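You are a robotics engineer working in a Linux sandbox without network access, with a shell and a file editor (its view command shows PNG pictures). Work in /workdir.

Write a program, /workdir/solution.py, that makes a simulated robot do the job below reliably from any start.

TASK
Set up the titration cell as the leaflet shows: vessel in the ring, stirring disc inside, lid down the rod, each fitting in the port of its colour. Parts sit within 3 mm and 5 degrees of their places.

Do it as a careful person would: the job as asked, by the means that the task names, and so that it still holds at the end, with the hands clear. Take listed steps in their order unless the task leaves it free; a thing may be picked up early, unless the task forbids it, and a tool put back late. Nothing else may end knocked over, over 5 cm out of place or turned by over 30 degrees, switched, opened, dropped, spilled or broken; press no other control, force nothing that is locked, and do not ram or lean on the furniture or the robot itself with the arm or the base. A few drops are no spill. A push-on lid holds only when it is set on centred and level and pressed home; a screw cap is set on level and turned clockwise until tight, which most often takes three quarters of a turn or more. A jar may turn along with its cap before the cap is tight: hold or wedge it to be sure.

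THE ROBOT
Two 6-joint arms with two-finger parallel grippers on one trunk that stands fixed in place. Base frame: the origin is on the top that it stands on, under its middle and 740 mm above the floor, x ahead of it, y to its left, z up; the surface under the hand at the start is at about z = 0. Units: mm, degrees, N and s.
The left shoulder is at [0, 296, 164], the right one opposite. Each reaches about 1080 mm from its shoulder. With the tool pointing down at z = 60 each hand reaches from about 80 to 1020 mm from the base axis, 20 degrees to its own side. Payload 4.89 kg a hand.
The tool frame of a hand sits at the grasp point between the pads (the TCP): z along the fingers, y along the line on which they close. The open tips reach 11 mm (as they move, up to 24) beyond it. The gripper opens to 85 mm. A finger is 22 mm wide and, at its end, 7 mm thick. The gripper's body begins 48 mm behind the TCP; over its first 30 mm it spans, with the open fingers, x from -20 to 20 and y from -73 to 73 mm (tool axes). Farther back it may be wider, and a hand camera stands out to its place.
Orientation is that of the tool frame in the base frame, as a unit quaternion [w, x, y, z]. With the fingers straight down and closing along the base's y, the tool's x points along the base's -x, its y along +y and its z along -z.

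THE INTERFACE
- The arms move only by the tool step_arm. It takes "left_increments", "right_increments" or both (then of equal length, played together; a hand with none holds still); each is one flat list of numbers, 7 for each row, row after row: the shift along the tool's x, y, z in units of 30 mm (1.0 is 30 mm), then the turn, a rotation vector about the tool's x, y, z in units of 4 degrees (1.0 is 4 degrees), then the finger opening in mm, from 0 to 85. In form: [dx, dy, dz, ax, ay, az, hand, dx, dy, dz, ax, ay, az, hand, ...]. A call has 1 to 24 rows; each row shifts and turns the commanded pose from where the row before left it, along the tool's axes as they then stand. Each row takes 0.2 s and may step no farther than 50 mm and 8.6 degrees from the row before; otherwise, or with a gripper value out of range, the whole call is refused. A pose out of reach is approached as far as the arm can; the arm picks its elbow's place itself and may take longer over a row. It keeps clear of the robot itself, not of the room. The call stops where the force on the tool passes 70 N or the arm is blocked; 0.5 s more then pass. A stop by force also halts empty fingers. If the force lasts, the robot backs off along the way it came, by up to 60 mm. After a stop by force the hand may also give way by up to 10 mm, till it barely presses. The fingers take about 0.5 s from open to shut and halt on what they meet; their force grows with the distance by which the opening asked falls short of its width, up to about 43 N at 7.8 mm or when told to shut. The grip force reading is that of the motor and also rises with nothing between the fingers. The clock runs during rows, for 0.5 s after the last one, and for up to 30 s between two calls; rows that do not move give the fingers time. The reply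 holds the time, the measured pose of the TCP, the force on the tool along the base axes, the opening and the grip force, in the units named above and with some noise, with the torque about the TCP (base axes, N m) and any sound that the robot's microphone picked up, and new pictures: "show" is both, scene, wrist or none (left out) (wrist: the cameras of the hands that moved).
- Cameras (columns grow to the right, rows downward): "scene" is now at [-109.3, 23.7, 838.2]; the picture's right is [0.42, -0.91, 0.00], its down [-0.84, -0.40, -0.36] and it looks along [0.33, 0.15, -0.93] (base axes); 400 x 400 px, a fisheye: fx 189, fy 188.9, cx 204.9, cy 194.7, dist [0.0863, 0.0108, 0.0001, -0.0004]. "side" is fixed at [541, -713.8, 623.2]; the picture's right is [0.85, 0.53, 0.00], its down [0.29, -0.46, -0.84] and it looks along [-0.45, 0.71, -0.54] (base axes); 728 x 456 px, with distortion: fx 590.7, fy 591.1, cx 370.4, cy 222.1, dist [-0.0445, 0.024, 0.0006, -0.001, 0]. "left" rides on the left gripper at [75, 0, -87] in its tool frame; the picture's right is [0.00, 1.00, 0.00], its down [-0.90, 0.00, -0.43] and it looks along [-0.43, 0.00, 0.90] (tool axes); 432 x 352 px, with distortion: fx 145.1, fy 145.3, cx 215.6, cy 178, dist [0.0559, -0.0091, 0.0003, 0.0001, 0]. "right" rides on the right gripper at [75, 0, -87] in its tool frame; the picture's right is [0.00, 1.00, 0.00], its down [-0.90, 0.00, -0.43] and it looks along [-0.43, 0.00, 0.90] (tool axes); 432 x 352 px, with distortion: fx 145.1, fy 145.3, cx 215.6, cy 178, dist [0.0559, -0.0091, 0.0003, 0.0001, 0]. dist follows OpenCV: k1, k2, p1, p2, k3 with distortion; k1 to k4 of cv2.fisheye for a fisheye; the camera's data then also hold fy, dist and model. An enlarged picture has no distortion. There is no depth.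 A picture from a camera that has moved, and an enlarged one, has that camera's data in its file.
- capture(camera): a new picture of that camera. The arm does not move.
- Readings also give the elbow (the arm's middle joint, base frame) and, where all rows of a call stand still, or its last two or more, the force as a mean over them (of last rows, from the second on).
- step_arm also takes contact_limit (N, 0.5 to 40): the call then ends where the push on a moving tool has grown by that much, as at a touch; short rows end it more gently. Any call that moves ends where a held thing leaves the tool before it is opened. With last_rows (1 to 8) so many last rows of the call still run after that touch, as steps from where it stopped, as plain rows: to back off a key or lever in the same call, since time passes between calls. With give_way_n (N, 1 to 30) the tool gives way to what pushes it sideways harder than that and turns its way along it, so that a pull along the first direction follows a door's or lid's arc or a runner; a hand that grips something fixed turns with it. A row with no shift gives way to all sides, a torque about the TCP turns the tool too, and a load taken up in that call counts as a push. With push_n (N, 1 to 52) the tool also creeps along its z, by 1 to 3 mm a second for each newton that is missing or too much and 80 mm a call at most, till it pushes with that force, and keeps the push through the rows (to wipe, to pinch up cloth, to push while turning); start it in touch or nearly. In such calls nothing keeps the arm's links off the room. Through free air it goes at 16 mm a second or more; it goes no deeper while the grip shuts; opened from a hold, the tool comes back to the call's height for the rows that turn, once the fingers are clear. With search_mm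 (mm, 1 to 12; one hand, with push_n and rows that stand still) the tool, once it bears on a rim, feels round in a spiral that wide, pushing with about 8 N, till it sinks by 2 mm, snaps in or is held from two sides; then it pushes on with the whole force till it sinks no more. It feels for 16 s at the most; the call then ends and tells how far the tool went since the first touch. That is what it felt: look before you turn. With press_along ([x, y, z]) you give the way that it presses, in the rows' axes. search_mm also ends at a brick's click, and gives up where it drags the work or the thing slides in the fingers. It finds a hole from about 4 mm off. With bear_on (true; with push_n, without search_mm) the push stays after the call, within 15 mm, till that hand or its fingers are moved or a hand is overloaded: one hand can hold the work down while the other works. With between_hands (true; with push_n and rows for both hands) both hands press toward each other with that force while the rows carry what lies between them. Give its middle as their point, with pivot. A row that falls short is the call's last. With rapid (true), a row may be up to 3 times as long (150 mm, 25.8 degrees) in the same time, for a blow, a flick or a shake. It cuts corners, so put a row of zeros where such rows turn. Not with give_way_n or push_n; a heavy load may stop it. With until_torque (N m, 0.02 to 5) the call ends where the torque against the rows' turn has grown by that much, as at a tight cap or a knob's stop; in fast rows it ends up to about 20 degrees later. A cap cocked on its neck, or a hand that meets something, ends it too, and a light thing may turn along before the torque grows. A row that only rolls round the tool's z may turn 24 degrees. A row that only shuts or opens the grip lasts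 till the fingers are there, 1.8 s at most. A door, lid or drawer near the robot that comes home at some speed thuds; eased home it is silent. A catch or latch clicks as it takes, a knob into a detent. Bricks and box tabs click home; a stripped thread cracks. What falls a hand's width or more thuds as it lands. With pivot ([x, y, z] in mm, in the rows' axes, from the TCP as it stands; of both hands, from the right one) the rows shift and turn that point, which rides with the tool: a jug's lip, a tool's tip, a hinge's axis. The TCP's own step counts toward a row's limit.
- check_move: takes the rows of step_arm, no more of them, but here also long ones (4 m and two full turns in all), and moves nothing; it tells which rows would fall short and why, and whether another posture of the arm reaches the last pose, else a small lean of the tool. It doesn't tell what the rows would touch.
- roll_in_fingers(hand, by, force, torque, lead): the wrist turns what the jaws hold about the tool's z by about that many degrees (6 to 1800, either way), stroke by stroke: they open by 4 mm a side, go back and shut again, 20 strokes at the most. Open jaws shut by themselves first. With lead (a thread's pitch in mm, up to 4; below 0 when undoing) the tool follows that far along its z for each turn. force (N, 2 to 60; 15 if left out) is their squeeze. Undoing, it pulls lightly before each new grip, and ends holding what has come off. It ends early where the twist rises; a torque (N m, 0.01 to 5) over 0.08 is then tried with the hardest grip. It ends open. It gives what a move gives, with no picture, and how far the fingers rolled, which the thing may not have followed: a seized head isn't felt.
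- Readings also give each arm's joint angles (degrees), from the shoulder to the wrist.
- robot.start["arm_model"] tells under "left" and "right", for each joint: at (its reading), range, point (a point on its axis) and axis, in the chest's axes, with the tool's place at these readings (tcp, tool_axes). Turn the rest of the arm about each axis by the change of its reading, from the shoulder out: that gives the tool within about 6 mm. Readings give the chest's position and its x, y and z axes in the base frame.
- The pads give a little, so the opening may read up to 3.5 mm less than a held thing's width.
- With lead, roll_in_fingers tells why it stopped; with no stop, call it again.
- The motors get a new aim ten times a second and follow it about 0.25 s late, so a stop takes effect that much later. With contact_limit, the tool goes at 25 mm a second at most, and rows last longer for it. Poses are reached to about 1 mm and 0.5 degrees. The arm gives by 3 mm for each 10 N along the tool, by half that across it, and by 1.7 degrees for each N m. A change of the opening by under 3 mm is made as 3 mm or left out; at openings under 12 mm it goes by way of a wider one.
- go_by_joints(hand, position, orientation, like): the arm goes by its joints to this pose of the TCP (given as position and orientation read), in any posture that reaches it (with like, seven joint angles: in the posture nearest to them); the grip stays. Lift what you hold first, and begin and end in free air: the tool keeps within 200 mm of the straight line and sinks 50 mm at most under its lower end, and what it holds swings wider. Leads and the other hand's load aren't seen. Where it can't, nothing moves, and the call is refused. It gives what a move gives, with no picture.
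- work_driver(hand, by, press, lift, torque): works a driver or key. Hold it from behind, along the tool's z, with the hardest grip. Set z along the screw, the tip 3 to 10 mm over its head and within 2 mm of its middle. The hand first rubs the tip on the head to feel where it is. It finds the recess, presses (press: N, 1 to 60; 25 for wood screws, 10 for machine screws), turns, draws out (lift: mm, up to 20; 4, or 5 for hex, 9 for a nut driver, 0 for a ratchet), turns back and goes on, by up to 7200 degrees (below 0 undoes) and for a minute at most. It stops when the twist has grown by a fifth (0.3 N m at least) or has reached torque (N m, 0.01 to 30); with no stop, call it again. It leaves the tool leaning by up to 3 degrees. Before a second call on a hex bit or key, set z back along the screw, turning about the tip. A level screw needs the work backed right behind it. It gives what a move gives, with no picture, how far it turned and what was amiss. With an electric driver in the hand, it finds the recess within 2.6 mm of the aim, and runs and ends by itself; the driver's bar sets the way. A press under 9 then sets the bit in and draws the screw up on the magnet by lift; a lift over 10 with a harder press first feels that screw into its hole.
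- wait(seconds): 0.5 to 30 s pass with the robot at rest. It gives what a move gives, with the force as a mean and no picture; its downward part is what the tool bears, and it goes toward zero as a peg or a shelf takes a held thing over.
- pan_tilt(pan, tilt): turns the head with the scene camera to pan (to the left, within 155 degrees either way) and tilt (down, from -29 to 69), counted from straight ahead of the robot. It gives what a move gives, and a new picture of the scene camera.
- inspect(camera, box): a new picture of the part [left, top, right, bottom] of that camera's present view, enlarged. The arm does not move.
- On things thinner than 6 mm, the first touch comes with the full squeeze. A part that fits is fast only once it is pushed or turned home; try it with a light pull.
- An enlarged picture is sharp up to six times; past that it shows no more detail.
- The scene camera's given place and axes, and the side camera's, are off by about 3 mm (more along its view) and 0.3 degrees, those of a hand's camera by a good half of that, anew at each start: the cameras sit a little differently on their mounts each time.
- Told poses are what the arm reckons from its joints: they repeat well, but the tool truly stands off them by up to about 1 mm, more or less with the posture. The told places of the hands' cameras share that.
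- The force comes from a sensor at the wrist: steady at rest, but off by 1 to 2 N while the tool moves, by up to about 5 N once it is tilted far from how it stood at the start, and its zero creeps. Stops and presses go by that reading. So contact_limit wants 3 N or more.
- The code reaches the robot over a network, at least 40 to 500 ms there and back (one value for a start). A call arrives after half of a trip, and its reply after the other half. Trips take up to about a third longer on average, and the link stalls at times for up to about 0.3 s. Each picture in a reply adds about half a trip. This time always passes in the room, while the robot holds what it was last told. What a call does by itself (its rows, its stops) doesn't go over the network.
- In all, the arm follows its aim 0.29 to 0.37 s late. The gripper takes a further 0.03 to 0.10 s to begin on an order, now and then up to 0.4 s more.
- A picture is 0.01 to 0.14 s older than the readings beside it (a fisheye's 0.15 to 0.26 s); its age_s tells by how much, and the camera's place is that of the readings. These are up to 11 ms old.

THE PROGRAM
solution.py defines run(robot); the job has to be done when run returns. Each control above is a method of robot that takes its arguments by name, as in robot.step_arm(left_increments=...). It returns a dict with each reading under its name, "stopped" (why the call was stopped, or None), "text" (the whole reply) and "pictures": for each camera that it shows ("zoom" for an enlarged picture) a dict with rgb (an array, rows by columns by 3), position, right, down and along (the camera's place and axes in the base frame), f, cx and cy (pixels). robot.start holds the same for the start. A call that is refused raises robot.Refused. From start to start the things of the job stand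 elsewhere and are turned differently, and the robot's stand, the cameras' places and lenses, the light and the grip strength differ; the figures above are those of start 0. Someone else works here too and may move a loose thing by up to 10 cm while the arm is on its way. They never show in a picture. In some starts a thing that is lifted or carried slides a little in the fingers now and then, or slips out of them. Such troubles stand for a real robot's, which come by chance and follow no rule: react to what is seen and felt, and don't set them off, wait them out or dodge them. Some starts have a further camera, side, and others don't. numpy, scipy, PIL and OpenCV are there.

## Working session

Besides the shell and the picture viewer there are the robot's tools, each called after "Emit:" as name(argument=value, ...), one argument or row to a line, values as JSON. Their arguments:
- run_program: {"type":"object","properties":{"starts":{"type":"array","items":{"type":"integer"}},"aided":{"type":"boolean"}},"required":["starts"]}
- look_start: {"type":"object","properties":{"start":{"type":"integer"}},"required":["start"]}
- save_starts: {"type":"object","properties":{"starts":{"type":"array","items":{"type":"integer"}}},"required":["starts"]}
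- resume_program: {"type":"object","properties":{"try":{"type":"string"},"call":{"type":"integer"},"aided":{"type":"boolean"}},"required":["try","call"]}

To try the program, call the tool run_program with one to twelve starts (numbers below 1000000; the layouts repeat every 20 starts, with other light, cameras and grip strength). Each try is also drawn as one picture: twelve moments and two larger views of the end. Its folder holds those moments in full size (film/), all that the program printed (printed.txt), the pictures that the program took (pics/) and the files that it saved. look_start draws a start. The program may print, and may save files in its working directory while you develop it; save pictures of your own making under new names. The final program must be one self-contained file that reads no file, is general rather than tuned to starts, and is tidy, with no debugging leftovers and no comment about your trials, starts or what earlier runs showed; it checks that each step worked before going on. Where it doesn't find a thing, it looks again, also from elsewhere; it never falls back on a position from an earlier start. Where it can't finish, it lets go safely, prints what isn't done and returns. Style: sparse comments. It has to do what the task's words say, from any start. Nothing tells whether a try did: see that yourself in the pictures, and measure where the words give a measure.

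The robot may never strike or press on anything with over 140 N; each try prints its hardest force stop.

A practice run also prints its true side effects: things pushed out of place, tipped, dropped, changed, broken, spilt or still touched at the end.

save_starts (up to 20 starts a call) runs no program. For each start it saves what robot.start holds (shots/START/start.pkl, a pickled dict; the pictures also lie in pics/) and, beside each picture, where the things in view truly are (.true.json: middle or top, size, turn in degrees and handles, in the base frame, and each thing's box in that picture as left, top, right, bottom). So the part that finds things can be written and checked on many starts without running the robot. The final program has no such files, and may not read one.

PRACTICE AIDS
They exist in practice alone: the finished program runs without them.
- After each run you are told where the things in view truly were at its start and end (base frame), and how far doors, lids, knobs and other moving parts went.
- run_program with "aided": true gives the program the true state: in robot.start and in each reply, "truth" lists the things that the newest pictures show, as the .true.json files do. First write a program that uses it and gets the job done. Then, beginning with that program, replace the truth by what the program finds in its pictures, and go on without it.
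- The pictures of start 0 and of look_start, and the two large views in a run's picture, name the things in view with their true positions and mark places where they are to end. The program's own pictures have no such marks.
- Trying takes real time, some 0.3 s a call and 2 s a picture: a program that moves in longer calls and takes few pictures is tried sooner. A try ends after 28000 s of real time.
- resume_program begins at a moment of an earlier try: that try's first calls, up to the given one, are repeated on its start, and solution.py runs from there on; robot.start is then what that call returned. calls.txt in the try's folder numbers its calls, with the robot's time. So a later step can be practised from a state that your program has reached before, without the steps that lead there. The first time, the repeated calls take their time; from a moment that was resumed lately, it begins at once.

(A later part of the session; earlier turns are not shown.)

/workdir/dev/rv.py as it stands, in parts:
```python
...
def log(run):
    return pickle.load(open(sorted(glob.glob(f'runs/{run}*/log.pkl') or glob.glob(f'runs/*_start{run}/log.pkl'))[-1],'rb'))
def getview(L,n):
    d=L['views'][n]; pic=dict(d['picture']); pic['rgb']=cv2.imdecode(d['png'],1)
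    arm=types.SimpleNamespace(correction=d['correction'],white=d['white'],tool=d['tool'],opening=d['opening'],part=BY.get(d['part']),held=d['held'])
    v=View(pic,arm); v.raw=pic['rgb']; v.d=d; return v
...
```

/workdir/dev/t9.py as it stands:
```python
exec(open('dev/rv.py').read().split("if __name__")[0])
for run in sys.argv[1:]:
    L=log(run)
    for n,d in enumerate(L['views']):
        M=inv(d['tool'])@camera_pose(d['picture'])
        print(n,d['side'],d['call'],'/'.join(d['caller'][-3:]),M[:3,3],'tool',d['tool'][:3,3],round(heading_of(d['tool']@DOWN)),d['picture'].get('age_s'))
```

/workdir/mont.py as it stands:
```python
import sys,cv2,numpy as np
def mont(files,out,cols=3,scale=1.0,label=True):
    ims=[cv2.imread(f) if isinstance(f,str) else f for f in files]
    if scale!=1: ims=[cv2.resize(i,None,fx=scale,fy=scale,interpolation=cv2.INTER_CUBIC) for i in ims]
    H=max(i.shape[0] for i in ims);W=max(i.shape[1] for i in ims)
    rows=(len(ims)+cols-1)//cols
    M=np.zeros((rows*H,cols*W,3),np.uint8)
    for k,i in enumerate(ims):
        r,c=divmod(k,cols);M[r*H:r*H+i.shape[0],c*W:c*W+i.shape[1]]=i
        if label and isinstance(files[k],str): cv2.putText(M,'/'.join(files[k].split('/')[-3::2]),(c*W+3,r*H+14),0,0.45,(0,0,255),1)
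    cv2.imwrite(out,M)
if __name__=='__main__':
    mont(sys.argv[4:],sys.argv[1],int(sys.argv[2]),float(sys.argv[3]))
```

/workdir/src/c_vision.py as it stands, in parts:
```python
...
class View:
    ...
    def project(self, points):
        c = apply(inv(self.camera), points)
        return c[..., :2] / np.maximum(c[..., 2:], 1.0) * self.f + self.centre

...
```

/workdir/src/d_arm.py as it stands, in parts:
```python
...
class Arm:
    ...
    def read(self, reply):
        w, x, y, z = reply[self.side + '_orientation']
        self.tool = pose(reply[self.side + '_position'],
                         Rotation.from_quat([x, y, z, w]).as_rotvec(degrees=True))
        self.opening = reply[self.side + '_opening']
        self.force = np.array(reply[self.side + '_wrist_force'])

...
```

```bash
cd /workdir && python dev/t9.py 025_start0 2>/dev/null | sed -n 8,30p | cut -c1-120; python dev/rv.py 025_start0:v9,v10,v21,v22 025_start11:v9,v10,166,167,136
```

```text
7 left 21 locate/part_guesses/survey [ 75.14   0.   -86.99] tool [330.4  -9.7 330. ] 0 0.047
8 left 23 locate/part_guesses/survey [ 74.83  -0.32 -86.65] tool [329.5 109.8 330.1] 0 0.024
9 left 25 locate/part_guesses/survey [ 75.11  -0.   -87.14] tool [329.2 229.5 329.5] 0 0.034
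10 left 27 locate/part_guesses/survey [ 74.99   0.   -86.8 ] tool [330.7 341.9 329.7] 0 0.034
11 left 29 locate/look/view [ 74.87   0.06 -87.  ] tool [306.1 321.6 198.6] -6 0.046
12 left 31 locate/look/view [ 74.89   0.21 -87.  ] tool [294.4 201.7 198.5] -6 0.023
13 left 35 install/pick/view [ 75.03  -0.25 -86.75] tool [302.2 262.2 119.2] 0 0.026
14 left 42 insert/sight_load/view [ 75.22  -0.   -86.95] tool [302.2 262.  239.8] 0 0.029
15 left 44 find_cell/look/view [ 74.98   0.05 -87.28] tool [354.2 -51.7 239.5] -50 0.025
16 left 46 find_cell/look/view [ 74.95   0.39 -87.14] tool [ 261.6 -128.9  240.4] -50 0.035
17 left 50 insert/sight_load/view [ 74.85  -0.22 -87.35] tool [273.1 -48.1 133.9] -50 0.022
18 left 51 install/insert/view [ 74.84  -0.22 -87.45] tool [273.1 -48.1 133.9] -50 0.022
19 left 59 find_cell/look/view [ 75.07  -0.43 -86.92] tool [353.8 -52.2 199.1] -51 0.021
20 left 61 find_cell/look/view [ 75.36   0.3  -86.85] tool [ 261.5 -129.8  199.1] -50 0.031
21 left 63 locate/look/view [ 75.16  -0.2  -86.85] tool [273.   21.  198.4] -54 0.028
22 left 65 locate/look/view [ 74.83   0.21 -86.92] tool [176.2 -51.  198.5] -54 0.027
23 left 67 locate/look/view [ 74.77  -0.39 -86.88] tool [275.6 -17.1 198.3] -56 0.034
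24 left 69 locate/look/view [ 75.06   0.2  -87.14] tool [175.4 -84.  198.3] -56 0.034
25 left 71 locate/part_guesses/survey [ 75.21  -0.05 -86.95] tool [330.7  -9.7 330.3] 0 0.04
26 left 73 locate/part_guesses/survey [ 74.94   0.25 -87.  ] tool [329.5 109.9 329.6] 0 0.03
27 left 75 locate/part_guesses/survey [ 75.14  -0.1  -87.2 ] tool [329.9 230.1 329.3] 0 0.05
28 left 77 locate/part_guesses/survey [ 74.84  -0.1  -87.1 ] tool [331.8 341.5 330.2] 0 0.05
29 left 79 locate/look/view [ 75.04   0.03 -86.95] tool [273.4  25.5 198. ] -53 0.033
```

View /workdir/v/a.png

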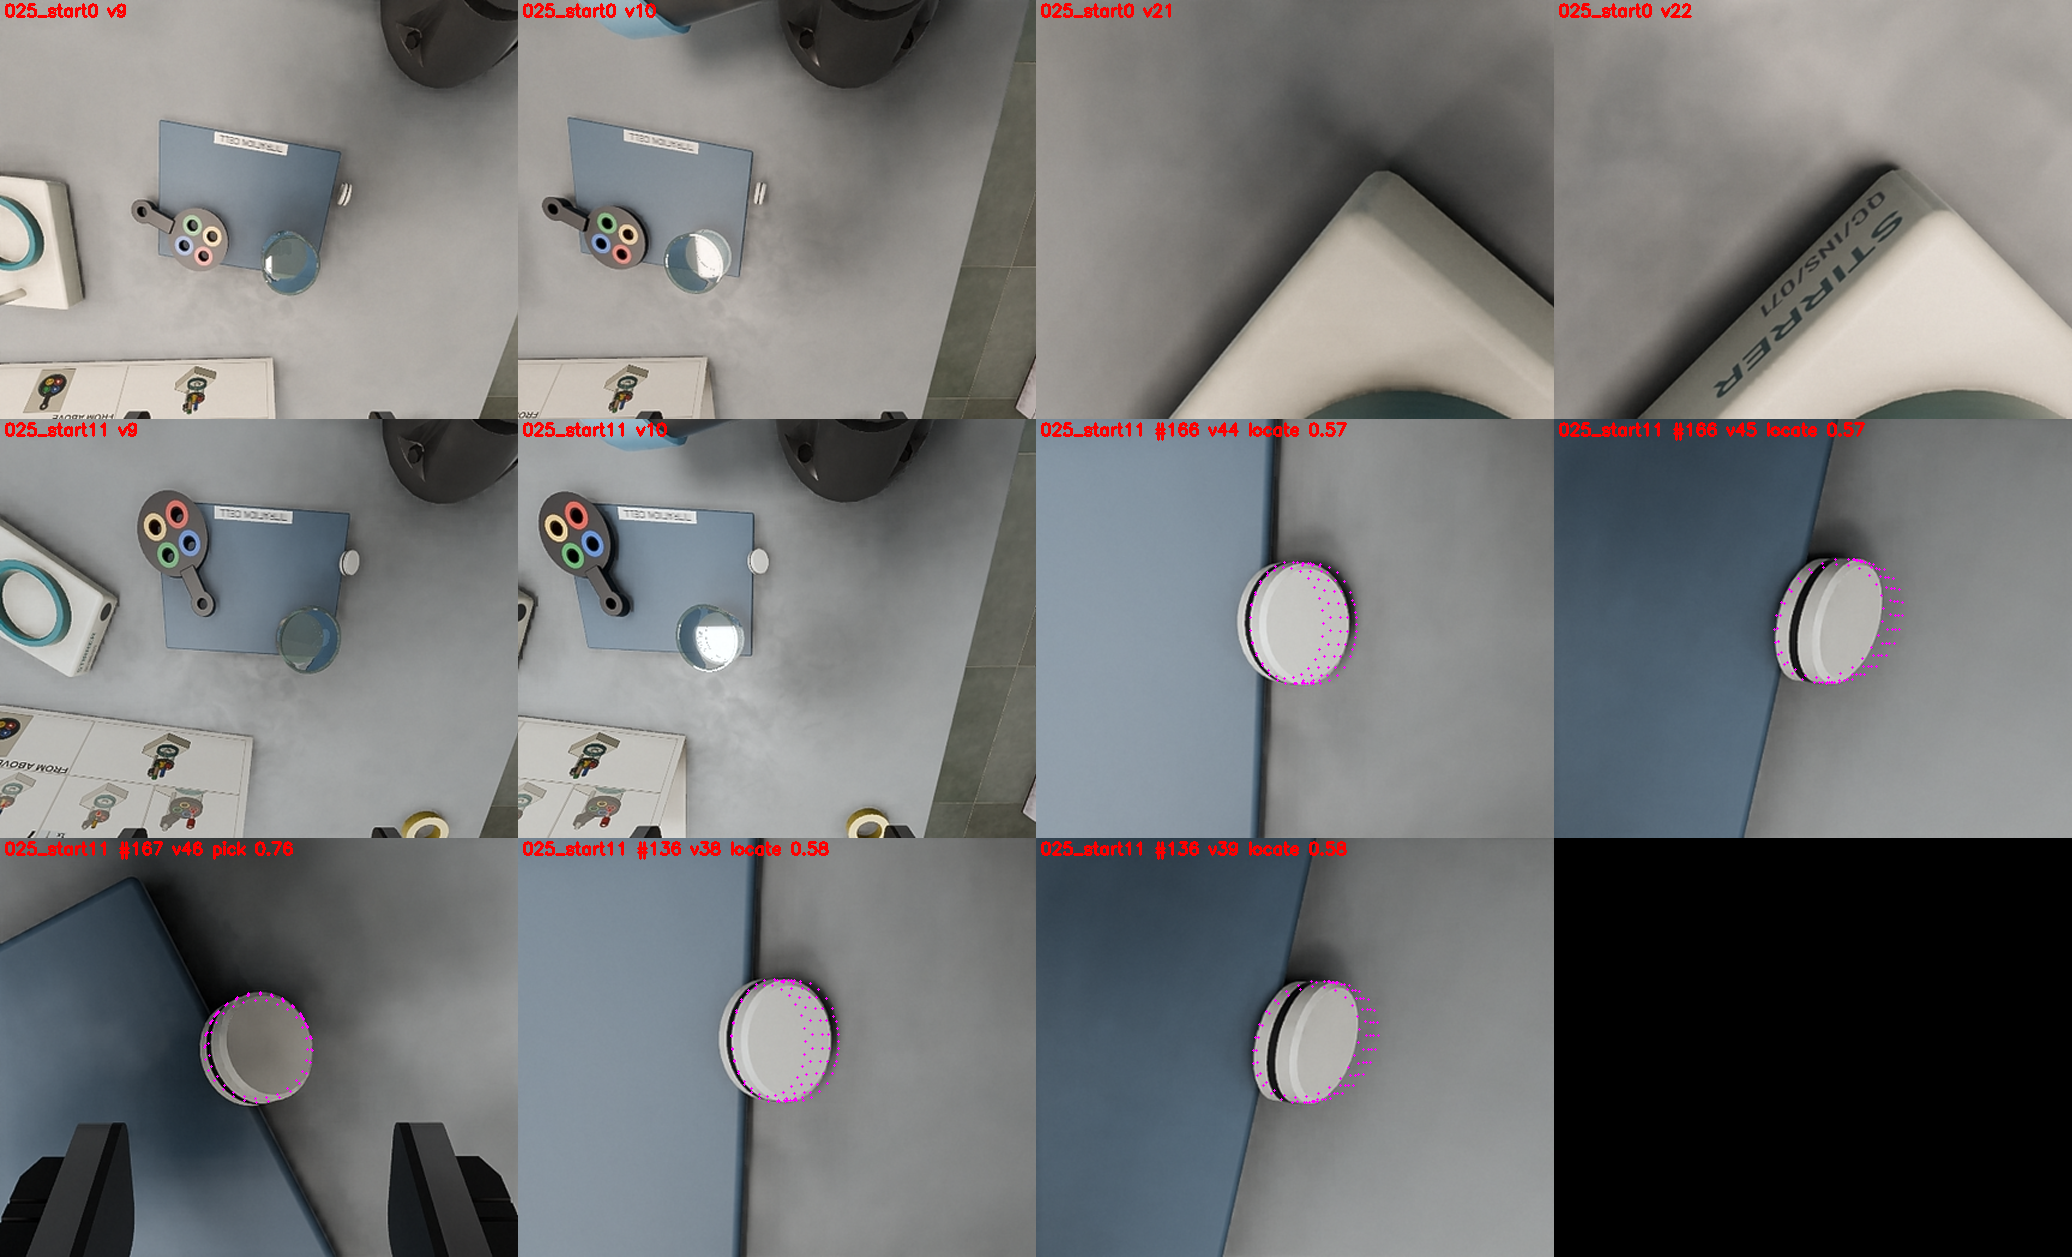

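```bash
cd /workdir && tail -22 runs/025_start11/calls.txt; python dev/t9.py 025_start11 2>/dev/null | tail -8 | cut -c1-130;  python dev/t9.py 025_start0 2>/dev/null | tail -8 | cut -c1-130; cat > dev/t11.py <<'E'
exec(open('dev/rv.py').read().split("if __name__")[0])
L=log('025_start11'); ims=[]
for n in (44,45,46):
    v=getview(L,n); c=v.project(np.array([188,327,10.]))
    ims.append(cv2.resize(cv2.getRectSubPix(v.raw[...,::-1].copy(),(150,150),tuple(c)),None,fx=4,fy=4,interpolation=cv2.INTER_CUBIC))
mont(ims,'v/a.png',3)
E
python dev/t11.py
```

```text
162 258.3 s inspect
163 260.2 s step_arm
164 260.3 s inspect
165 262.1 s step_arm
166 262.2 s inspect
167 264.1 s step_arm
168 264.2 s inspect
169 266.1 s step_arm
170 266.2 s inspect
171 278.4 s step_arm
172 278.6 s inspect
173 280.0 s step_arm
174 280.9 s step_arm
175 281.9 s step_arm
176 282.9 s step_arm
177 283.8 s step_arm
178 284.8 s step_arm
179 285.9 s step_arm
180 286.8 s step_arm
181 287.8 s step_arm
182 288.8 s step_arm
183 289.9 s step_arm
60 left 158 locate/look/view [ 74.94   0.3  -86.71] tool [524.   89.9 198.3] -16 0.019
61 left 160 locate/part_guesses/survey [ 74.74  -0.05 -87.05] tool [287.2 331.8 329. ] 0 0.022
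62 left 162 locate/part_guesses/survey [ 74.95   0.12 -86.95] tool [259.8 319.7 329.6] 0 0.038
63 left 164 locate/part_guesses/survey [ 74.96   0.11 -87.25] tool [259.7 189.9 329. ] 0 0.024
64 left 166 locate/part_guesses/survey [ 75.23   0.13 -87.  ] tool [259.6  59.7 329.6] 0 0.031
65 left 168 locate/part_guesses/survey [ 75.12   0.03 -86.7 ] tool [259.4 -70.1 329.4] 0 0.037
66 left 170 locate/part_guesses/survey [ 74.96   0.12 -87.05] tool [ 258.7 -200.3  328.4] 0 0.044
67 left 172 locate/look/view [ 75.33  -0.14 -86.75] tool [ 280.  -292.9  198. ] -70 0.024
391 left 831 locate/look/view [ 75.02  -0.15 -86.78] tool [179.2 -54.6 199.5] -52 0.028
392 left 833 locate/look/view [ 75.11   0.44 -86.97] tool [ 321.6 -165.7  198.5] -60 0.051
393 left 837 locate/look/view [ 75.01  -0.53 -86.85] tool [274.1  19.2 199.3] -52 0.031
394 left 839 locate/look/view [ 75.2   -0.09 -87.25] tool [178.2 -55.  198.8] -52 0.031
395 left 841 locate/look/view [ 74.89  -0.12 -86.98] tool [ 322.1 -165.4  199. ] -59 0.047
396 left 845 locate/look/view [ 75.33   0.01 -86.95] tool [273.7  17.9 199. ] -52 0.027
397 left 847 locate/look/view [ 74.86   0.44 -87.08] tool [178.9 -54.9 199.3] -52 0.037
398 left 849 locate/look/view [ 74.72  -0.09 -87.12] tool [ 322.1 -165.2  199.3] -59 0.044
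```

View /workdir/v/a.png

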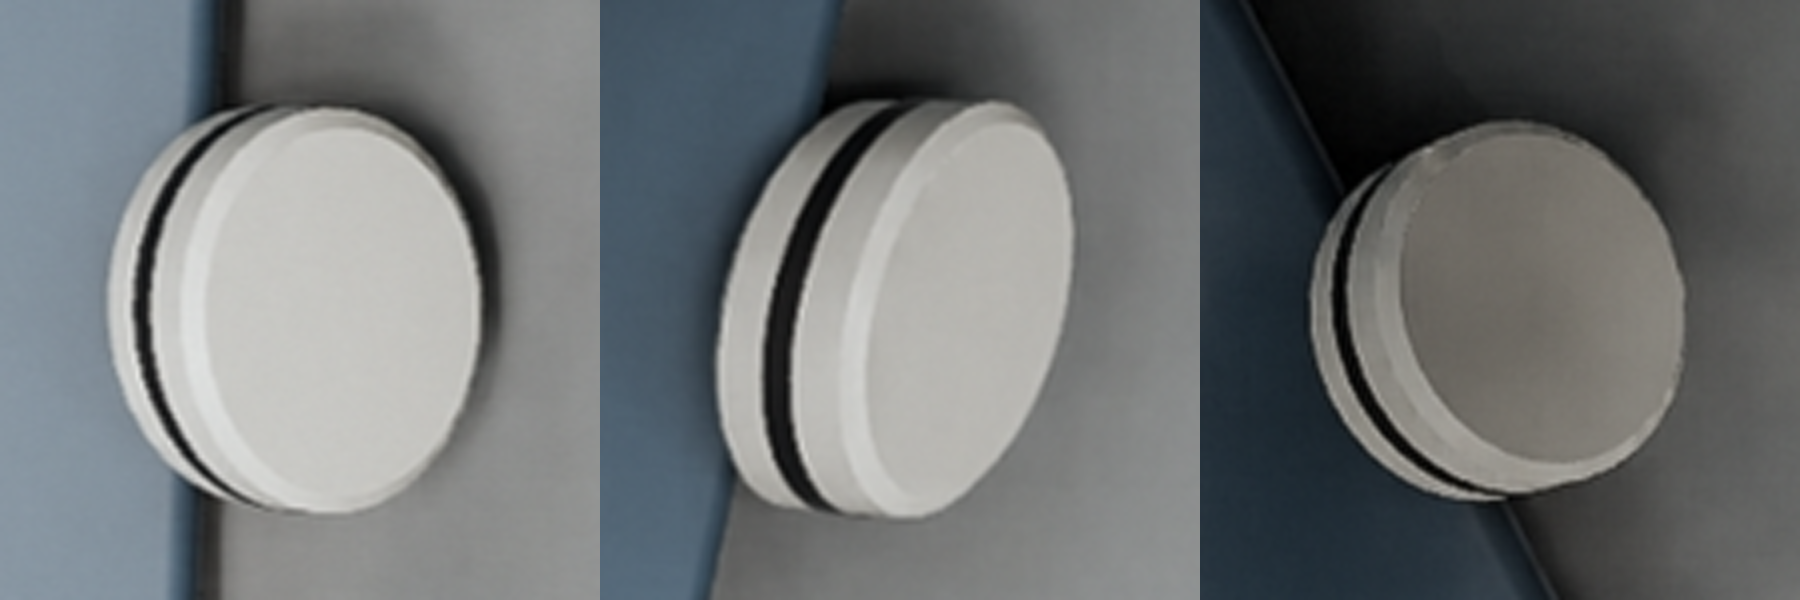

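View /workdir/runs/025_start11/film.png

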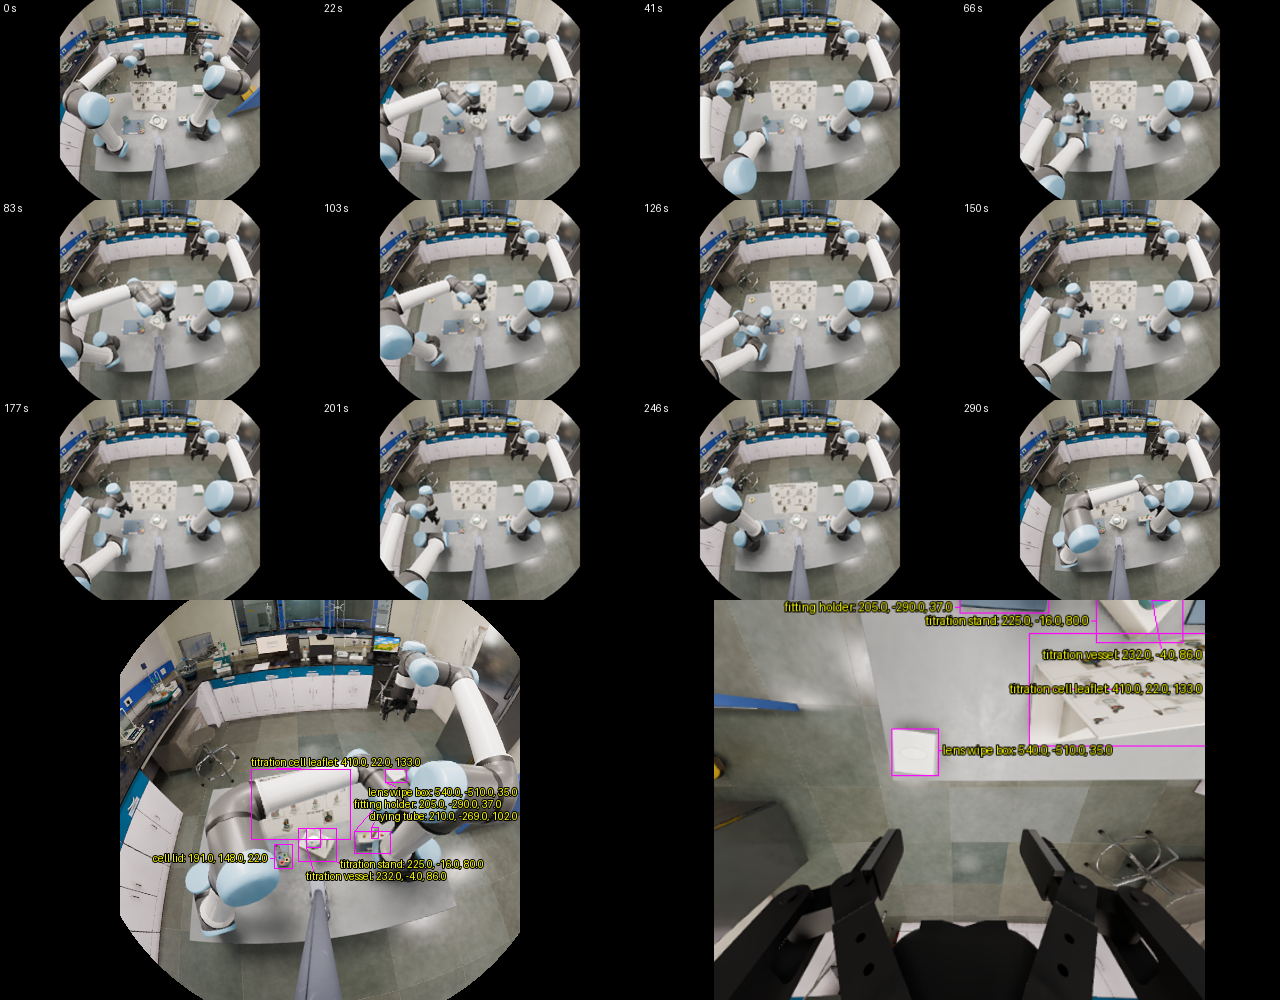

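```bash
cd /workdir && wc -l src/*.py && cat build.sh && cat src/a_head.py src/b_shapes.py
```

```text
   71 src/a_head.py
  168 src/b_shapes.py
  247 src/c_vision.py
  202 src/d_arm.py
  494 src/e_job.py
 1182 total
#!/bin/bash
cd /workdir
cat src/*.py > solution.py
if [ "$1" = dev ]; then cat dev/hook.py >> solution.py; fi
python -m py_compile solution.py && wc -l solution.py
"""Sets up the titration cell: vessel, stirring disc, lid and the four fittings.

Things are found by matching outlines and colours of simple models in the hand
cameras' pictures. Poses are 4 x 4 matrices in the base frame; mm and degrees.
"""
import cv2
import numpy as np
from numpy.linalg import inv, norm
from scipy.spatial.transform import Rotation

UP = np.array([0.0, 0.0, 1.0])


class Trouble(Exception):
    """A step did not go as planned; it may be tried again."""


# ---------------------------------------------------------------- geometry

def pose(place=(0, 0, 0), turn=(0, 0, 0)):
    T = np.eye(4)
    T[:3, :3] = Rotation.from_rotvec(np.array(turn, float), degrees=True).as_matrix()
    T[:3, 3] = place
    return T


def turn_of(T):
    return Rotation.from_matrix(T[:3, :3]).as_rotvec(degrees=True)


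def spin(angle):
    return pose(turn=(0, 0, angle))


def pitch(angle):
    return pose(turn=(0, angle, 0))


def rise(height):
    return pose((0, 0, height))


def apply(T, points):
    return np.asarray(points, float) @ T[:3, :3].T + T[:3, 3]


def unit(v):
    return v / np.maximum(norm(v, axis=-1, keepdims=True), 1e-9)


def angle_between(a, b):
    return np.degrees(np.arctan2(norm(np.cross(a, b)), np.dot(a, b)))


def tilt_of(T):
    return angle_between(T[:3, 2], UP)


def heading_of(T):
    return np.degrees(np.arctan2(T[1, 0] - T[0, 1], T[0, 0] + T[1, 1]))


def wrap(angle):
    return (angle + 180) % 360 - 180


def circle(radius, z, count, x=0.0, y=0.0):
    a = (np.arange(count) + 0.5) * 2 * np.pi / count
    return np.c_[x + radius * np.cos(a), y + radius * np.sin(a), np.full(count, z)]


# ------------------------------------------------------------------ models

class Shape:
    """A thing made of upright cylinders (x, y, radius, bottom, top), in its own frame.

    rings are the circles (x, y, radius, z) that show as edges, paint lists
    (colour, points, weight), and hiders are other things' cylinders that stand in the way.
    """

    def __init__(self, walls, rings, paint, middle, hiders=()):
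        self.walls, self.rings, self.paint = list(walls), list(rings), list(paint)
        self.middle, self.hiders = np.array(middle, float), list(hiders)
        loops = [circle(r, z, int(12 + 1.5 * r), x, y) for x, y, r, z in self.rings]
        self.edges = np.vstack(loops)
        self.tangents = np.vstack([unit(np.cross(UP, loop - loop.mean(0))) for loop in loops])
        self.skin = np.vstack([circle(r, z, int(8 + r), x, y) for x, y, r, z0, z1 in self.walls
                               for z in np.linspace(z0, z1, 2 + int((z1 - z0) / 6))])

    def behind(self, hiders):
        return Shape(self.walls, self.rings, self.paint, self.middle, self.hiders + list(hiders))

    def shifted(self, by):
        dx, dy, dz = by
        return Shape([(x + dx, y + dy, r, z0 + dz, z1 + dz) for x, y, r, z0, z1 in self.walls],
                     [(x + dx, y + dy, r, z + dz) for x, y, r, z in self.rings],
                     [(colour, np.add(spots, by), weight) for colour, spots, weight in self.paint],
                     self.middle + by)

    def outline(self, eye):
        """Points and tangents of the edges that can be seen from the eye."""
        points, tangents = [self.edges], [self.tangents]
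        for x, y, r, z0, z1 in self.walls:
            away = np.hypot(eye[0] - x, eye[1] - y)
            if away > 1.2 * r and z1 - z0 > 5:
                z = np.linspace(z0 + 1.5, z1 - 1.5, 2 + int((z1 - z0) / 4))
                for side in (-1, 1):
                    a = np.arctan2(eye[1] - y, eye[0] - x) + side * np.arccos(r / away)
                    points.append(np.outer(z, UP) + (x + r * np.cos(a), y + r * np.sin(a), 0))
                    tangents.append(np.tile(UP, (len(z), 1)))
        points, tangents = np.vstack(points), np.vstack(tangents)
        keep = ~self.hides(points, eye)
        return points[keep], tangents[keep]

    def hides(self, points, eye):
        hidden = np.zeros(len(points), bool)
        way = eye - points
        flat = (way[:, :2] ** 2).sum(1) + 1e-9
        for x, y, r, z0, z1 in self.walls + self.hiders:
            a, b = ((z - points[:, 2]) / (way[:, 2] + 1e-9) for z in (z0 + 0.2, z1 - 0.2))
            first, last = np.maximum(np.minimum(a, b), 0), np.minimum(np.maximum(a, b), 1)
            start = points[:, :2] - (x, y)
            t = np.clip(-(start * way[:, :2]).sum(1) / flat, first, last)
            hidden |= (first < last) & (norm(start + t[:, None] * way[:, :2], axis=1) < r - 0.2)
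        return hidden


def lathe(walls, rings, paint, middle):
    return Shape([(0, 0) + w for w in walls], [(0, 0) + r for r in rings], paint, (0, 0, middle))


def fitting(colour, walls, rings, painted):
    radius = walls[0][0]
    inner = np.vstack([circle(0.7 * radius, z, 6) for z in painted])
    outer = circle(2.2 * radius, painted[0], 12)
    return lathe(walls, rings, [(colour, inner, 1.4), (colour, outer, -1)], walls[0][2] / 2)


def finger_reach(opening):
    """How far the finger tips reach beyond the TCP."""
    return 24 - 57 * (1 - np.sqrt(1 - (opening / 114 - 0.1) ** 2))


def hand_boxes(opening):
    """Boxes (low corner, high corner) around the hand in its tool frame: pads first, camera last."""
    h, tip = opening / 2, finger_reach(opening)
    finger = [((-11, h, tip - 38), (11, h + 8, tip)),
              ((-13.5, h + 5, tip - 42), (13.5, h + 14, tip - 18)),
              ((-14, h, tip - 56), (14, min(h + 32, 73), tip - 42)),
              ((-20, min(h, 12), -48), (20, min(h + 45, 73), tip - 56))]
    both = [box for a, b in finger for box in ((a, b), ((a[0], -b[1], a[2]), (b[0], -a[1], b[2])))]
    body = [((-20, -73, -78), (20, 73, -48)), ((-42, -62, -280), (42, 62, -78))]
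    return np.array(both + body + [((38, -25, -112), (98, 25, -68))], float)


class Part:
    """A part with the way to hold it and its seat in the stand's frame.

    It is pinched across its width at a height on its axis, with the tips overlap beyond
    that point, and let go by opening slack wider. It travels entry from the mouth of
    its seat to the seat, the last drop of that on its own.
    """

    def __init__(self, name, shape, width, pinch, overlap, seat, entry, slack=8, drop=0):
        self.name, self.shape, self.seat = name, shape, pose(seat)
        self.width, self.pinch, self.overlap = width, pinch, overlap
        self.entry, self.slack, self.drop = entry, slack, drop
        self.gape = min(85, width + 14 + width // 5)
        self.bottom, self.top = shape.skin[:, 2].min(), shape.edges[:, 2].max()
        self.socketed = shape.behind([(0, 0, 40, -70, 0)])
        self.shaded = Shape(shape.walls, shape.rings, [], shape.middle)
        ends = [wall[3:] for wall in shape.walls if abs(2 * wall[2] - width) < 2.5]
        self.waist = np.outer(np.arange(np.min(ends), np.max(ends), 0.5), UP)

    def hold(self, turn, lean):
        """The tool's pose in the part's frame."""
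        return (rise(self.pinch) @ spin(turn) @ pitch(180 + lean)
                @ rise(self.overlap - finger_reach(self.width)))

    def bite(self, held):
        """The length along which the pads bear on it."""
        x, _, z = apply(held, self.waist).T
        return 0.5 * np.sum((np.abs(x) < 10.5) & (np.abs(z - finger_reach(self.width) + 18) < 18))


# The stand's frame lies on the table under the ring's middle, with y towards the rod.
ROD, ROD_TOP, STAND_TOP, RIM_TOP, LID_TOP = 66.0, 160.0, 46.0, 126.0, 138.0
RACK_TOP = 74.0
PORTS = {'red': (-12.5, -12.5), 'yellow': (12.5, -12.5),
         'blue': (-12.5, 12.5), 'green': (12.5, 12.5)}

STAND = Shape(
    walls=[(0, 0, 38, STAND_TOP, 61), (0, ROD, 5, STAND_TOP, ROD_TOP - 1.5)],
    rings=[(0, 0, 38, 61), (0, 0, 38, STAND_TOP), (0, 0, 32.7, 61),
           (0, ROD, 3.5, ROD_TOP), (0, ROD, 5, STAND_TOP)],
    paint=[('teal', circle(35.3, 61, 16), 0.9), ('teal', circle(47, 50, 12), -0.7),
           ('light', [(x, y, STAND_TOP) for x in (-38, -22, 22, 38) for y in (58, 74)], 0.8),
           ('light', [(x, y, STAND_TOP) for x in (-38, -22, 22, 38) for y in (-68, -80)], -0.8)],
    middle=(0, 0, 61))
STAND_BASE = np.array([(x, y, z) for x in range(-50, 51, 10) for y in range(-56, 85, 10)
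                       for z in (10, 22, 34, STAND_TOP) if z == STAND_TOP or abs(x) == 50
                       or y in (-56, 84)])

VESSEL = Part('vessel', lathe(
    [(30, 0.5, 80)], [(30, 80), (27, 79), (30, 0.5)],
    [('glass', np.vstack([circle(12, 70, 6), circle(26, 78, 16), circle(20, 30, 8)]), 1.4),
     ('glass', circle(44, 70, 16), -0.7)], 45),
    width=60, pinch=63, overlap=16, seat=(0, 0, STAND_TOP), entry=15, slack=22)
DISC = Part('stirring disc', lathe(
    [(11, 1, 9), (10, 0, 10)], [(10, 10), (11, 9), (11, 6), (11, 4), (11, 1), (10, 0)],
    [('light', np.vstack([circle(6, 10, 6), circle(6, 0, 6)]), 3.5),
     ('light', circle(19, 5, 12), -3.5)], 5),
    width=22, pinch=5, overlap=2.5, seat=(0, 0, 50), entry=RIM_TOP - 50, slack=3.5, drop=56)
LID = Part('lid', Shape(
    [(0, 0, 35, -12, -0.3), (0, ROD, 12, -12, 7.7), (0, 0, 26, -19, -15)],
    [xy + (r, 0) for xy in PORTS.values() for r in (10.87, 6.4)]
    + [(0, 0, 35, -0.3), (0, ROD, 12, 7.7), (0, ROD, 5.45, 7.7)],
    [(colour, circle(8.6, 0, 8, *xy), 0.3) for colour, xy in PORTS.items()],
    (0, 0, -6)).shifted((0, -ROD, 0)),
    width=24, pinch=-2, overlap=9, seat=(0, ROD, LID_TOP), entry=34)
PLUG = Part('septum plug', fitting(
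    'red', [(8, 0, 18), (5, -13, 0)], [(8, 0), (7.9, 17.8), (4, 18.2), (5, -13)], (16, 11, 6)),
    width=16, pinch=11, overlap=8, seat=PORTS['red'] + (LID_TOP,), entry=14)
TIP = Part('dosing tip', fitting(
    'yellow', [(7, 0, 31.7), (2.8, 31.7, 35.5), (4.7, -15, 0), (2, -56, -16)],
    [(7, 1), (7, 31.7), (2.8, 35.5), (4.7, -15), (2, -56)], (28, 19, 10)),
    width=14, pinch=21, overlap=9, seat=PORTS['yellow'] + (LID_TOP,), entry=58)
ELECTRODE = Part('platinum electrode', fitting(
    'blue', [(7.5, 0, 44), (4, 44, 50), (4.7, -57, 0)],
    [(7.5, 0), (7.5, 44), (3.7, 49.6), (4.7, -57)], (40, 24, 8)),
    width=15, pinch=34, overlap=10, seat=PORTS['blue'] + (LID_TOP,), entry=61)
TUBE = Part('drying tube', fitting(
    'green', [(8.5, 58, 70), (8, 0, 58), (4.7, -15, 0)],
    [(8, 0), (8, 10), (8.5, 58), (8.5, 70), (7, 72.5), (4.7, -15)], (70, 63, 5)),
    width=17, pinch=58, overlap=12, seat=PORTS['green'] + (LID_TOP,), entry=16)
FITTINGS = [PLUG, TIP, ELECTRODE, TUBE]
PARTS = [VESSEL, DISC, LID] + FITTINGS
```

```bash
cd /workdir && cat src/c_vision.py
```

```text
# ------------------------------------------------------------------ vision

HUES = {'red': (4, 16), 'yellow': (42, 14), 'green': (128, 30), 'teal': (187, 16),
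        'blue': (221, 12)}


def camera_pose(picture):
    axes = np.array([picture[k] for k in ('right', 'down', 'along')], float)
    return pose(picture['position'], turn_of(axes.T))


class View:
    """An undistorted picture, with its camera and the hand and load in front of it."""

    def __init__(self, picture, arm):
        self.told = camera_pose(picture)
        self.camera = self.told @ arm.correction
        self.f = picture['f']
        self.centre = np.array([picture['cx'], picture['cy']])
        self.rgb = cv2.GaussianBlur(picture['rgb'].astype(np.float32), (0, 0), 0.8)
        self.white, self.tool, self.opening = arm.white, arm.tool, arm.opening
        self.load = (arm.part.shaded, arm.tool @ arm.held) if arm.part else None
        self.maps = {}

    def project(self, points):
        c = apply(inv(self.camera), points)
        return c[..., :2] / np.maximum(c[..., 2:], 1.0) * self.f + self.centre

    def inside(self, uv, margin=3):
        rows, columns = self.rgb.shape[:2]
        return ((uv > margin) & (uv < (columns - 1 - margin, rows - 1 - margin))).all(-1)

    def normals(self, points, tangents):
        t = unit(self.project(points + 0.05 * tangents) - self.project(points))
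        return np.stack([t[..., 1], -t[..., 0]], -1)

    def scale(self, point):
        return self.f / max(apply(inv(self.camera), point)[2], 1.0)

    def sample(self, name, uv, blur=0):
        blur = int(round(blur))
        if (name, blur) not in self.maps:
            image = self.maps.get((name, 0))
            if image is None:
                image = self.maps[name, 0] = self.make_map(name).astype(np.float32)
            if blur:
                self.maps[name, blur] = cv2.GaussianBlur(image, (0, 0), blur)
        return cv2.remap(self.maps[name, blur], uv.astype(np.float32), None, cv2.INTER_LINEAR)

    def make_map(self, name):
        if name == 'rgb':
            return self.rgb
        if name == 'edge':
            gx, gy = (cv2.Sobel(self.rgb, -1, i, 1 - i, scale=0.125) for i in (1, 0))
            xx, yy, xy = (gx * gx).sum(2), (gy * gy).sum(2), (gx * gy).sum(2)
            floor = 6 * np.median(xx + yy) + 3
            return np.dstack([xx - yy, 2 * xy]) / (xx + yy + floor)[..., None]
        rgb = self.rgb / self.white
        if name == 'light':
            return rgb.min(2) / np.percentile(rgb.max(2), 90)
        r, g, b = rgb.transpose(2, 0, 1)
        level = rgb.max(2) + 30
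        if name == 'glass':
            return np.clip(((g - 0.45 * r - 0.55 * b) / level - 0.008) / 0.025, 0, 1)
        u, v = r - (g + b) / 2, (g - b) * 0.866
        chroma = np.hypot(u, v) / level
        hue, width = HUES[name]
        off = np.abs(wrap(np.degrees(np.arctan2(v, u)) - hue))
        return np.clip(2 * (1 - off / width) + 0.5, 0, 1) * np.clip((chroma - 0.04) / 0.11, 0, 1)

    def past_hand(self, points):
        """Which points the hand does not hide."""
        back = inv(self.tool)
        start = apply(back, self.camera[:3, 3])
        way = apply(back, points) - start
        low, high = hand_boxes(self.opening)[:-1].transpose(1, 0, 2)
        a, b = ((side - start) / (way[:, None] + 1e-9) for side in (low, high))
        enter, leave = np.minimum(a, b).max(2), np.maximum(a, b).min(2)
        return ~((enter < leave) & (leave > 0) & (enter < 0.99)).any(1)

    def outline(self, shape, T):
        """The points and tangents of the shape's edges that this view should show."""
        points, tangents = shape.outline(apply(inv(T), self.camera[:3, 3]))
        points, tangents = apply(T, points), tangents @ T[:3, :3].T
        keep = self.past_hand(points)
        if self.load and self.load[0] is not shape:
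            back = inv(self.load[1])
            keep &= ~self.load[0].hides(apply(back, points), apply(back, self.camera[:3, 3]))
        return points[keep], tangents[keep]

    def edge_support(self, uv, normals, blur):
        e = self.sample('edge', uv, blur)
        nx, ny = normals[..., 0], normals[..., 1]
        return e[..., 0] * (nx * nx - ny * ny) + e[..., 1] * 2 * nx * ny

    def nearest_edges(self, uv, normals, reach):
        """Distance along each normal to the best edge, and how far to trust it."""
        t = np.arange(-2 * reach - 1, 2 * reach + 1.1, 0.5)
        profile = self.sample('rgb', uv[:, None] + t[:, None] * normals[:, None])
        slope = norm(profile[:, 2:] - profile[:, :-2], axis=2)
        a, b, c = slope[:, :-2], slope[:, 1:-1], slope[:, 2:]
        merit = np.sqrt(b) * ((b >= a) & (b >= c)) * np.exp(-0.5 * (t[2:-2] / reach) ** 2)
        k, i = np.arange(len(uv)), merit.argmax(1)
        a, b, c = a[k, i], b[k, i], c[k, i]
        offset = t[i + 2] + np.clip(0.25 * (a - c) / np.minimum(a - 2 * b + c, -1e-6), -0.5, 0.5)
        trust = self.edge_support((uv + offset[:, None] * normals)[None], normals, 0)[0]
        return offset, np.clip(trust, 0, 1) ** 2 * (merit[k, i] > 0) * self.inside(uv, 2 * reach + 2)


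def match(shape, T, views, turns=None, shifts=None, blur=0.0):
    """How well outline and paint agree with the views, for T moved in each of the given ways."""
    if turns is None:
        turns, shifts = np.eye(3)[None], np.zeros((1, 3))
    edge, count, paint = 0.0, 1e-6, 0.0
    for view in views:
        pixels = blur * view.scale(T[:3, 3])
        points, tangents = view.outline(shape, T)
        if len(points):
            moved = points @ turns.transpose(0, 2, 1) + shifts[:, None]
            normals = view.normals(points, tangents)
            edge = edge + view.edge_support(view.project(moved), normals, pixels).sum(1)
            count += len(points)
        for colour, spots, weight in shape.paint:
            moved = apply(T, spots) @ turns.transpose(0, 2, 1) + shifts[:, None]
            paint = paint + weight * view.sample(colour, view.project(moved), pixels / 2).mean(1)
    zero = np.zeros(len(shifts))
    return zero + edge / max(count, 0.25 * len(shape.edges) * len(views)), zero + paint / len(views)


def motions(frame, deltas):
    """Shifts and turns (rows of six) along and about the axes of a frame, as rigid motions."""
    axes, pivot = frame[:3, :3], frame[:3, 3]
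    turns = Rotation.from_rotvec(deltas[:, 3:] @ axes.T, degrees=True).as_matrix()
    return turns, pivot + deltas[:, :3] @ axes.T - turns @ pivot


def moved_by(T, frame, delta):
    return frame @ pose(delta[:3], delta[3:]) @ inv(frame) @ T


def search(shape, T, views, frame, spread, count=400, rounds=7):
    """Cross-entropy search for the best match around T."""
    random = np.random.default_rng(0)
    spread = np.array(spread, float)
    total, root = np.zeros(6), np.diag(spread)
    for _ in range(rounds):
        steps = random.standard_normal((count, 6)) @ root
        steps[0] = 0
        sigma = steps.std(0)
        blur = np.clip(0.3 * sigma[:3].max(), 0.2, 2.0)
        edge, paint = match(shape, T, views, *motions(frame, steps), blur=blur)
        far = (((total + steps) / (spread + 1e-6)) ** 2).sum(1)
        best = steps[np.argsort(-(edge * (1 + blur) + 0.5 * paint - 0.002 * far))[:count // 25]]
        step = (best.mean(0) + best[0]) / 2
        T, total = moved_by(T, frame, step), total + step
        root = np.linalg.qr(np.vstack([(best - step) / np.sqrt(len(best)), 0.3 * root]), mode='r')
    return T


def refine(shape, T, views, frame, spread, start=None, mount=None):
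    """Least-squares fit of the outline to the edges; with mount, of the camera's seat too."""
    prior = np.r_[np.array(spread, float), np.zeros(6) if mount is None else mount] + 1e-4
    total = np.zeros(12)
    if start is not None:
        gone = inv(frame) @ T @ inv(start) @ frame
        total[:6] = np.r_[gone[:3, 3], turn_of(gone)]
    wide = [] if mount is None else [9, 9, 7, 7, 5, 5, 4]
    for reach in wide + [3, 3, 2, 2, 1.5, 1.5, 1.2, 1.2]:
        H, g = np.diag(prior ** -2), -total / prior ** 2
        for view in views:
            points, tangents = view.outline(shape, T)
            if not len(points):
                continue
            uv, normals = view.project(points), view.normals(points, tangents)
            offset, weight = view.nearest_edges(uv, normals, reach)
            weight = weight / (1 + (2 * offset / reach) ** 2)
            c = apply(inv(view.camera), points)
            pull = np.c_[normals, -(normals * c[:, :2]).sum(1) / c[:, 2]] * view.f / c[:, 2:]
            along = pull @ view.camera[:3, :3].T @ frame[:3, :3]
            arm = apply(inv(frame), points)
            J = np.c_[along, np.radians(np.cross(arm, along)), -pull, -np.radians(np.cross(c, pull))]
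            H += J.T @ (J * weight[:, None])
            g += J.T @ (offset * weight)
        step = np.linalg.solve(H, g)
        T, total = moved_by(T, frame, step[:6]), total + step
        if mount is not None:
            for view in views:
                view.camera = view.camera @ pose(step[6:9], step[9:])
    return T


def fit(shape, T, views, spread, frame=None):
    """The best pose near T and its grade. The spread is in the frame's axes."""
    if frame is None:
        frame = pose(apply(T, shape.middle))
    found = search(shape, T, views, frame, spread)
    found = refine(shape, found, views, frame, spread, start=T)
    return found, grade(shape, found, views)


def grade(shape, T, views):
    edge, paint = match(shape, T, views)
    return float(edge[0] * (np.clip(paint[0] / 0.7, 0, 1) if shape.paint else 1))


def candidates(shape, rests, views, allowed, keep=6):
    """The best matches anywhere on the table, for a thing in one of its resting poses."""
    steps = np.arange(-24, 24, 3.0)
    shifts = np.array([(x, y, 0) for x in steps for y in steps])
    turns = np.tile(np.eye(3), (len(shifts), 1, 1))
    tiles = np.array([(x, y, 0) for x in range(60, 680, 48) for y in range(-640, 660, 48)], float)
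    found = []
    for rest in rests:
        colour, spots, _ = shape.paint[0]
        key = apply(rest, spots[0]) + tiles[:, None] + shifts
        pixels = [view.project(key) for view in views]
        shown = np.array([view.inside(uv) for view, uv in zip(views, pixels)]).mean(2) > 0.3
        for i in np.flatnonzero(shown.sum(0) >= min(2, len(views))):
            seen = [(view, uv[i:i + 1]) for view, uv, ok in zip(views, pixels, shown[:, i]) if ok]
            if np.mean([v.sample(colour, uv, 1) for v, uv in seen], 0).max() < 0.45:
                continue
            T = pose(tiles[i]) @ rest
            edge, paint = match(shape, T, [view for view, _ in seen], turns, shifts, blur=1.5)
            value = (np.maximum(edge, 0) + 0.1) * paint * allowed(apply(T, shape.middle) + shifts)
            found.append((value.max(), pose(shifts[value.argmax()]) @ T))
    chosen = []
    for value, T in sorted(found, key=lambda f: -f[0]):
        near = sum(norm(apply(T, shape.middle) - apply(U, shape.middle)) < 25 for U in chosen)
        if value > 0 and near < 2 and len(chosen) < keep:
            chosen.append(T)
    return chosen


def best_fit(shape, guesses, views, spread):
    return max((fit(shape, T, views, spread) for T in guesses), key=lambda found: found[1])


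def showing(views, point):
    return [view for view in views if view.inside(view.project(point), 12)] or views


def best_heading(shape, T, views):
    headings = np.c_[np.zeros((180, 5)), np.arange(-180, 180, 2)]
    edge, paint = match(shape, T, views, *motions(pose(T[:3, 3]), headings), blur=0.7)
    return moved_by(T, pose(T[:3, 3]), headings[np.argmax(edge + 0.25 * paint)])
```

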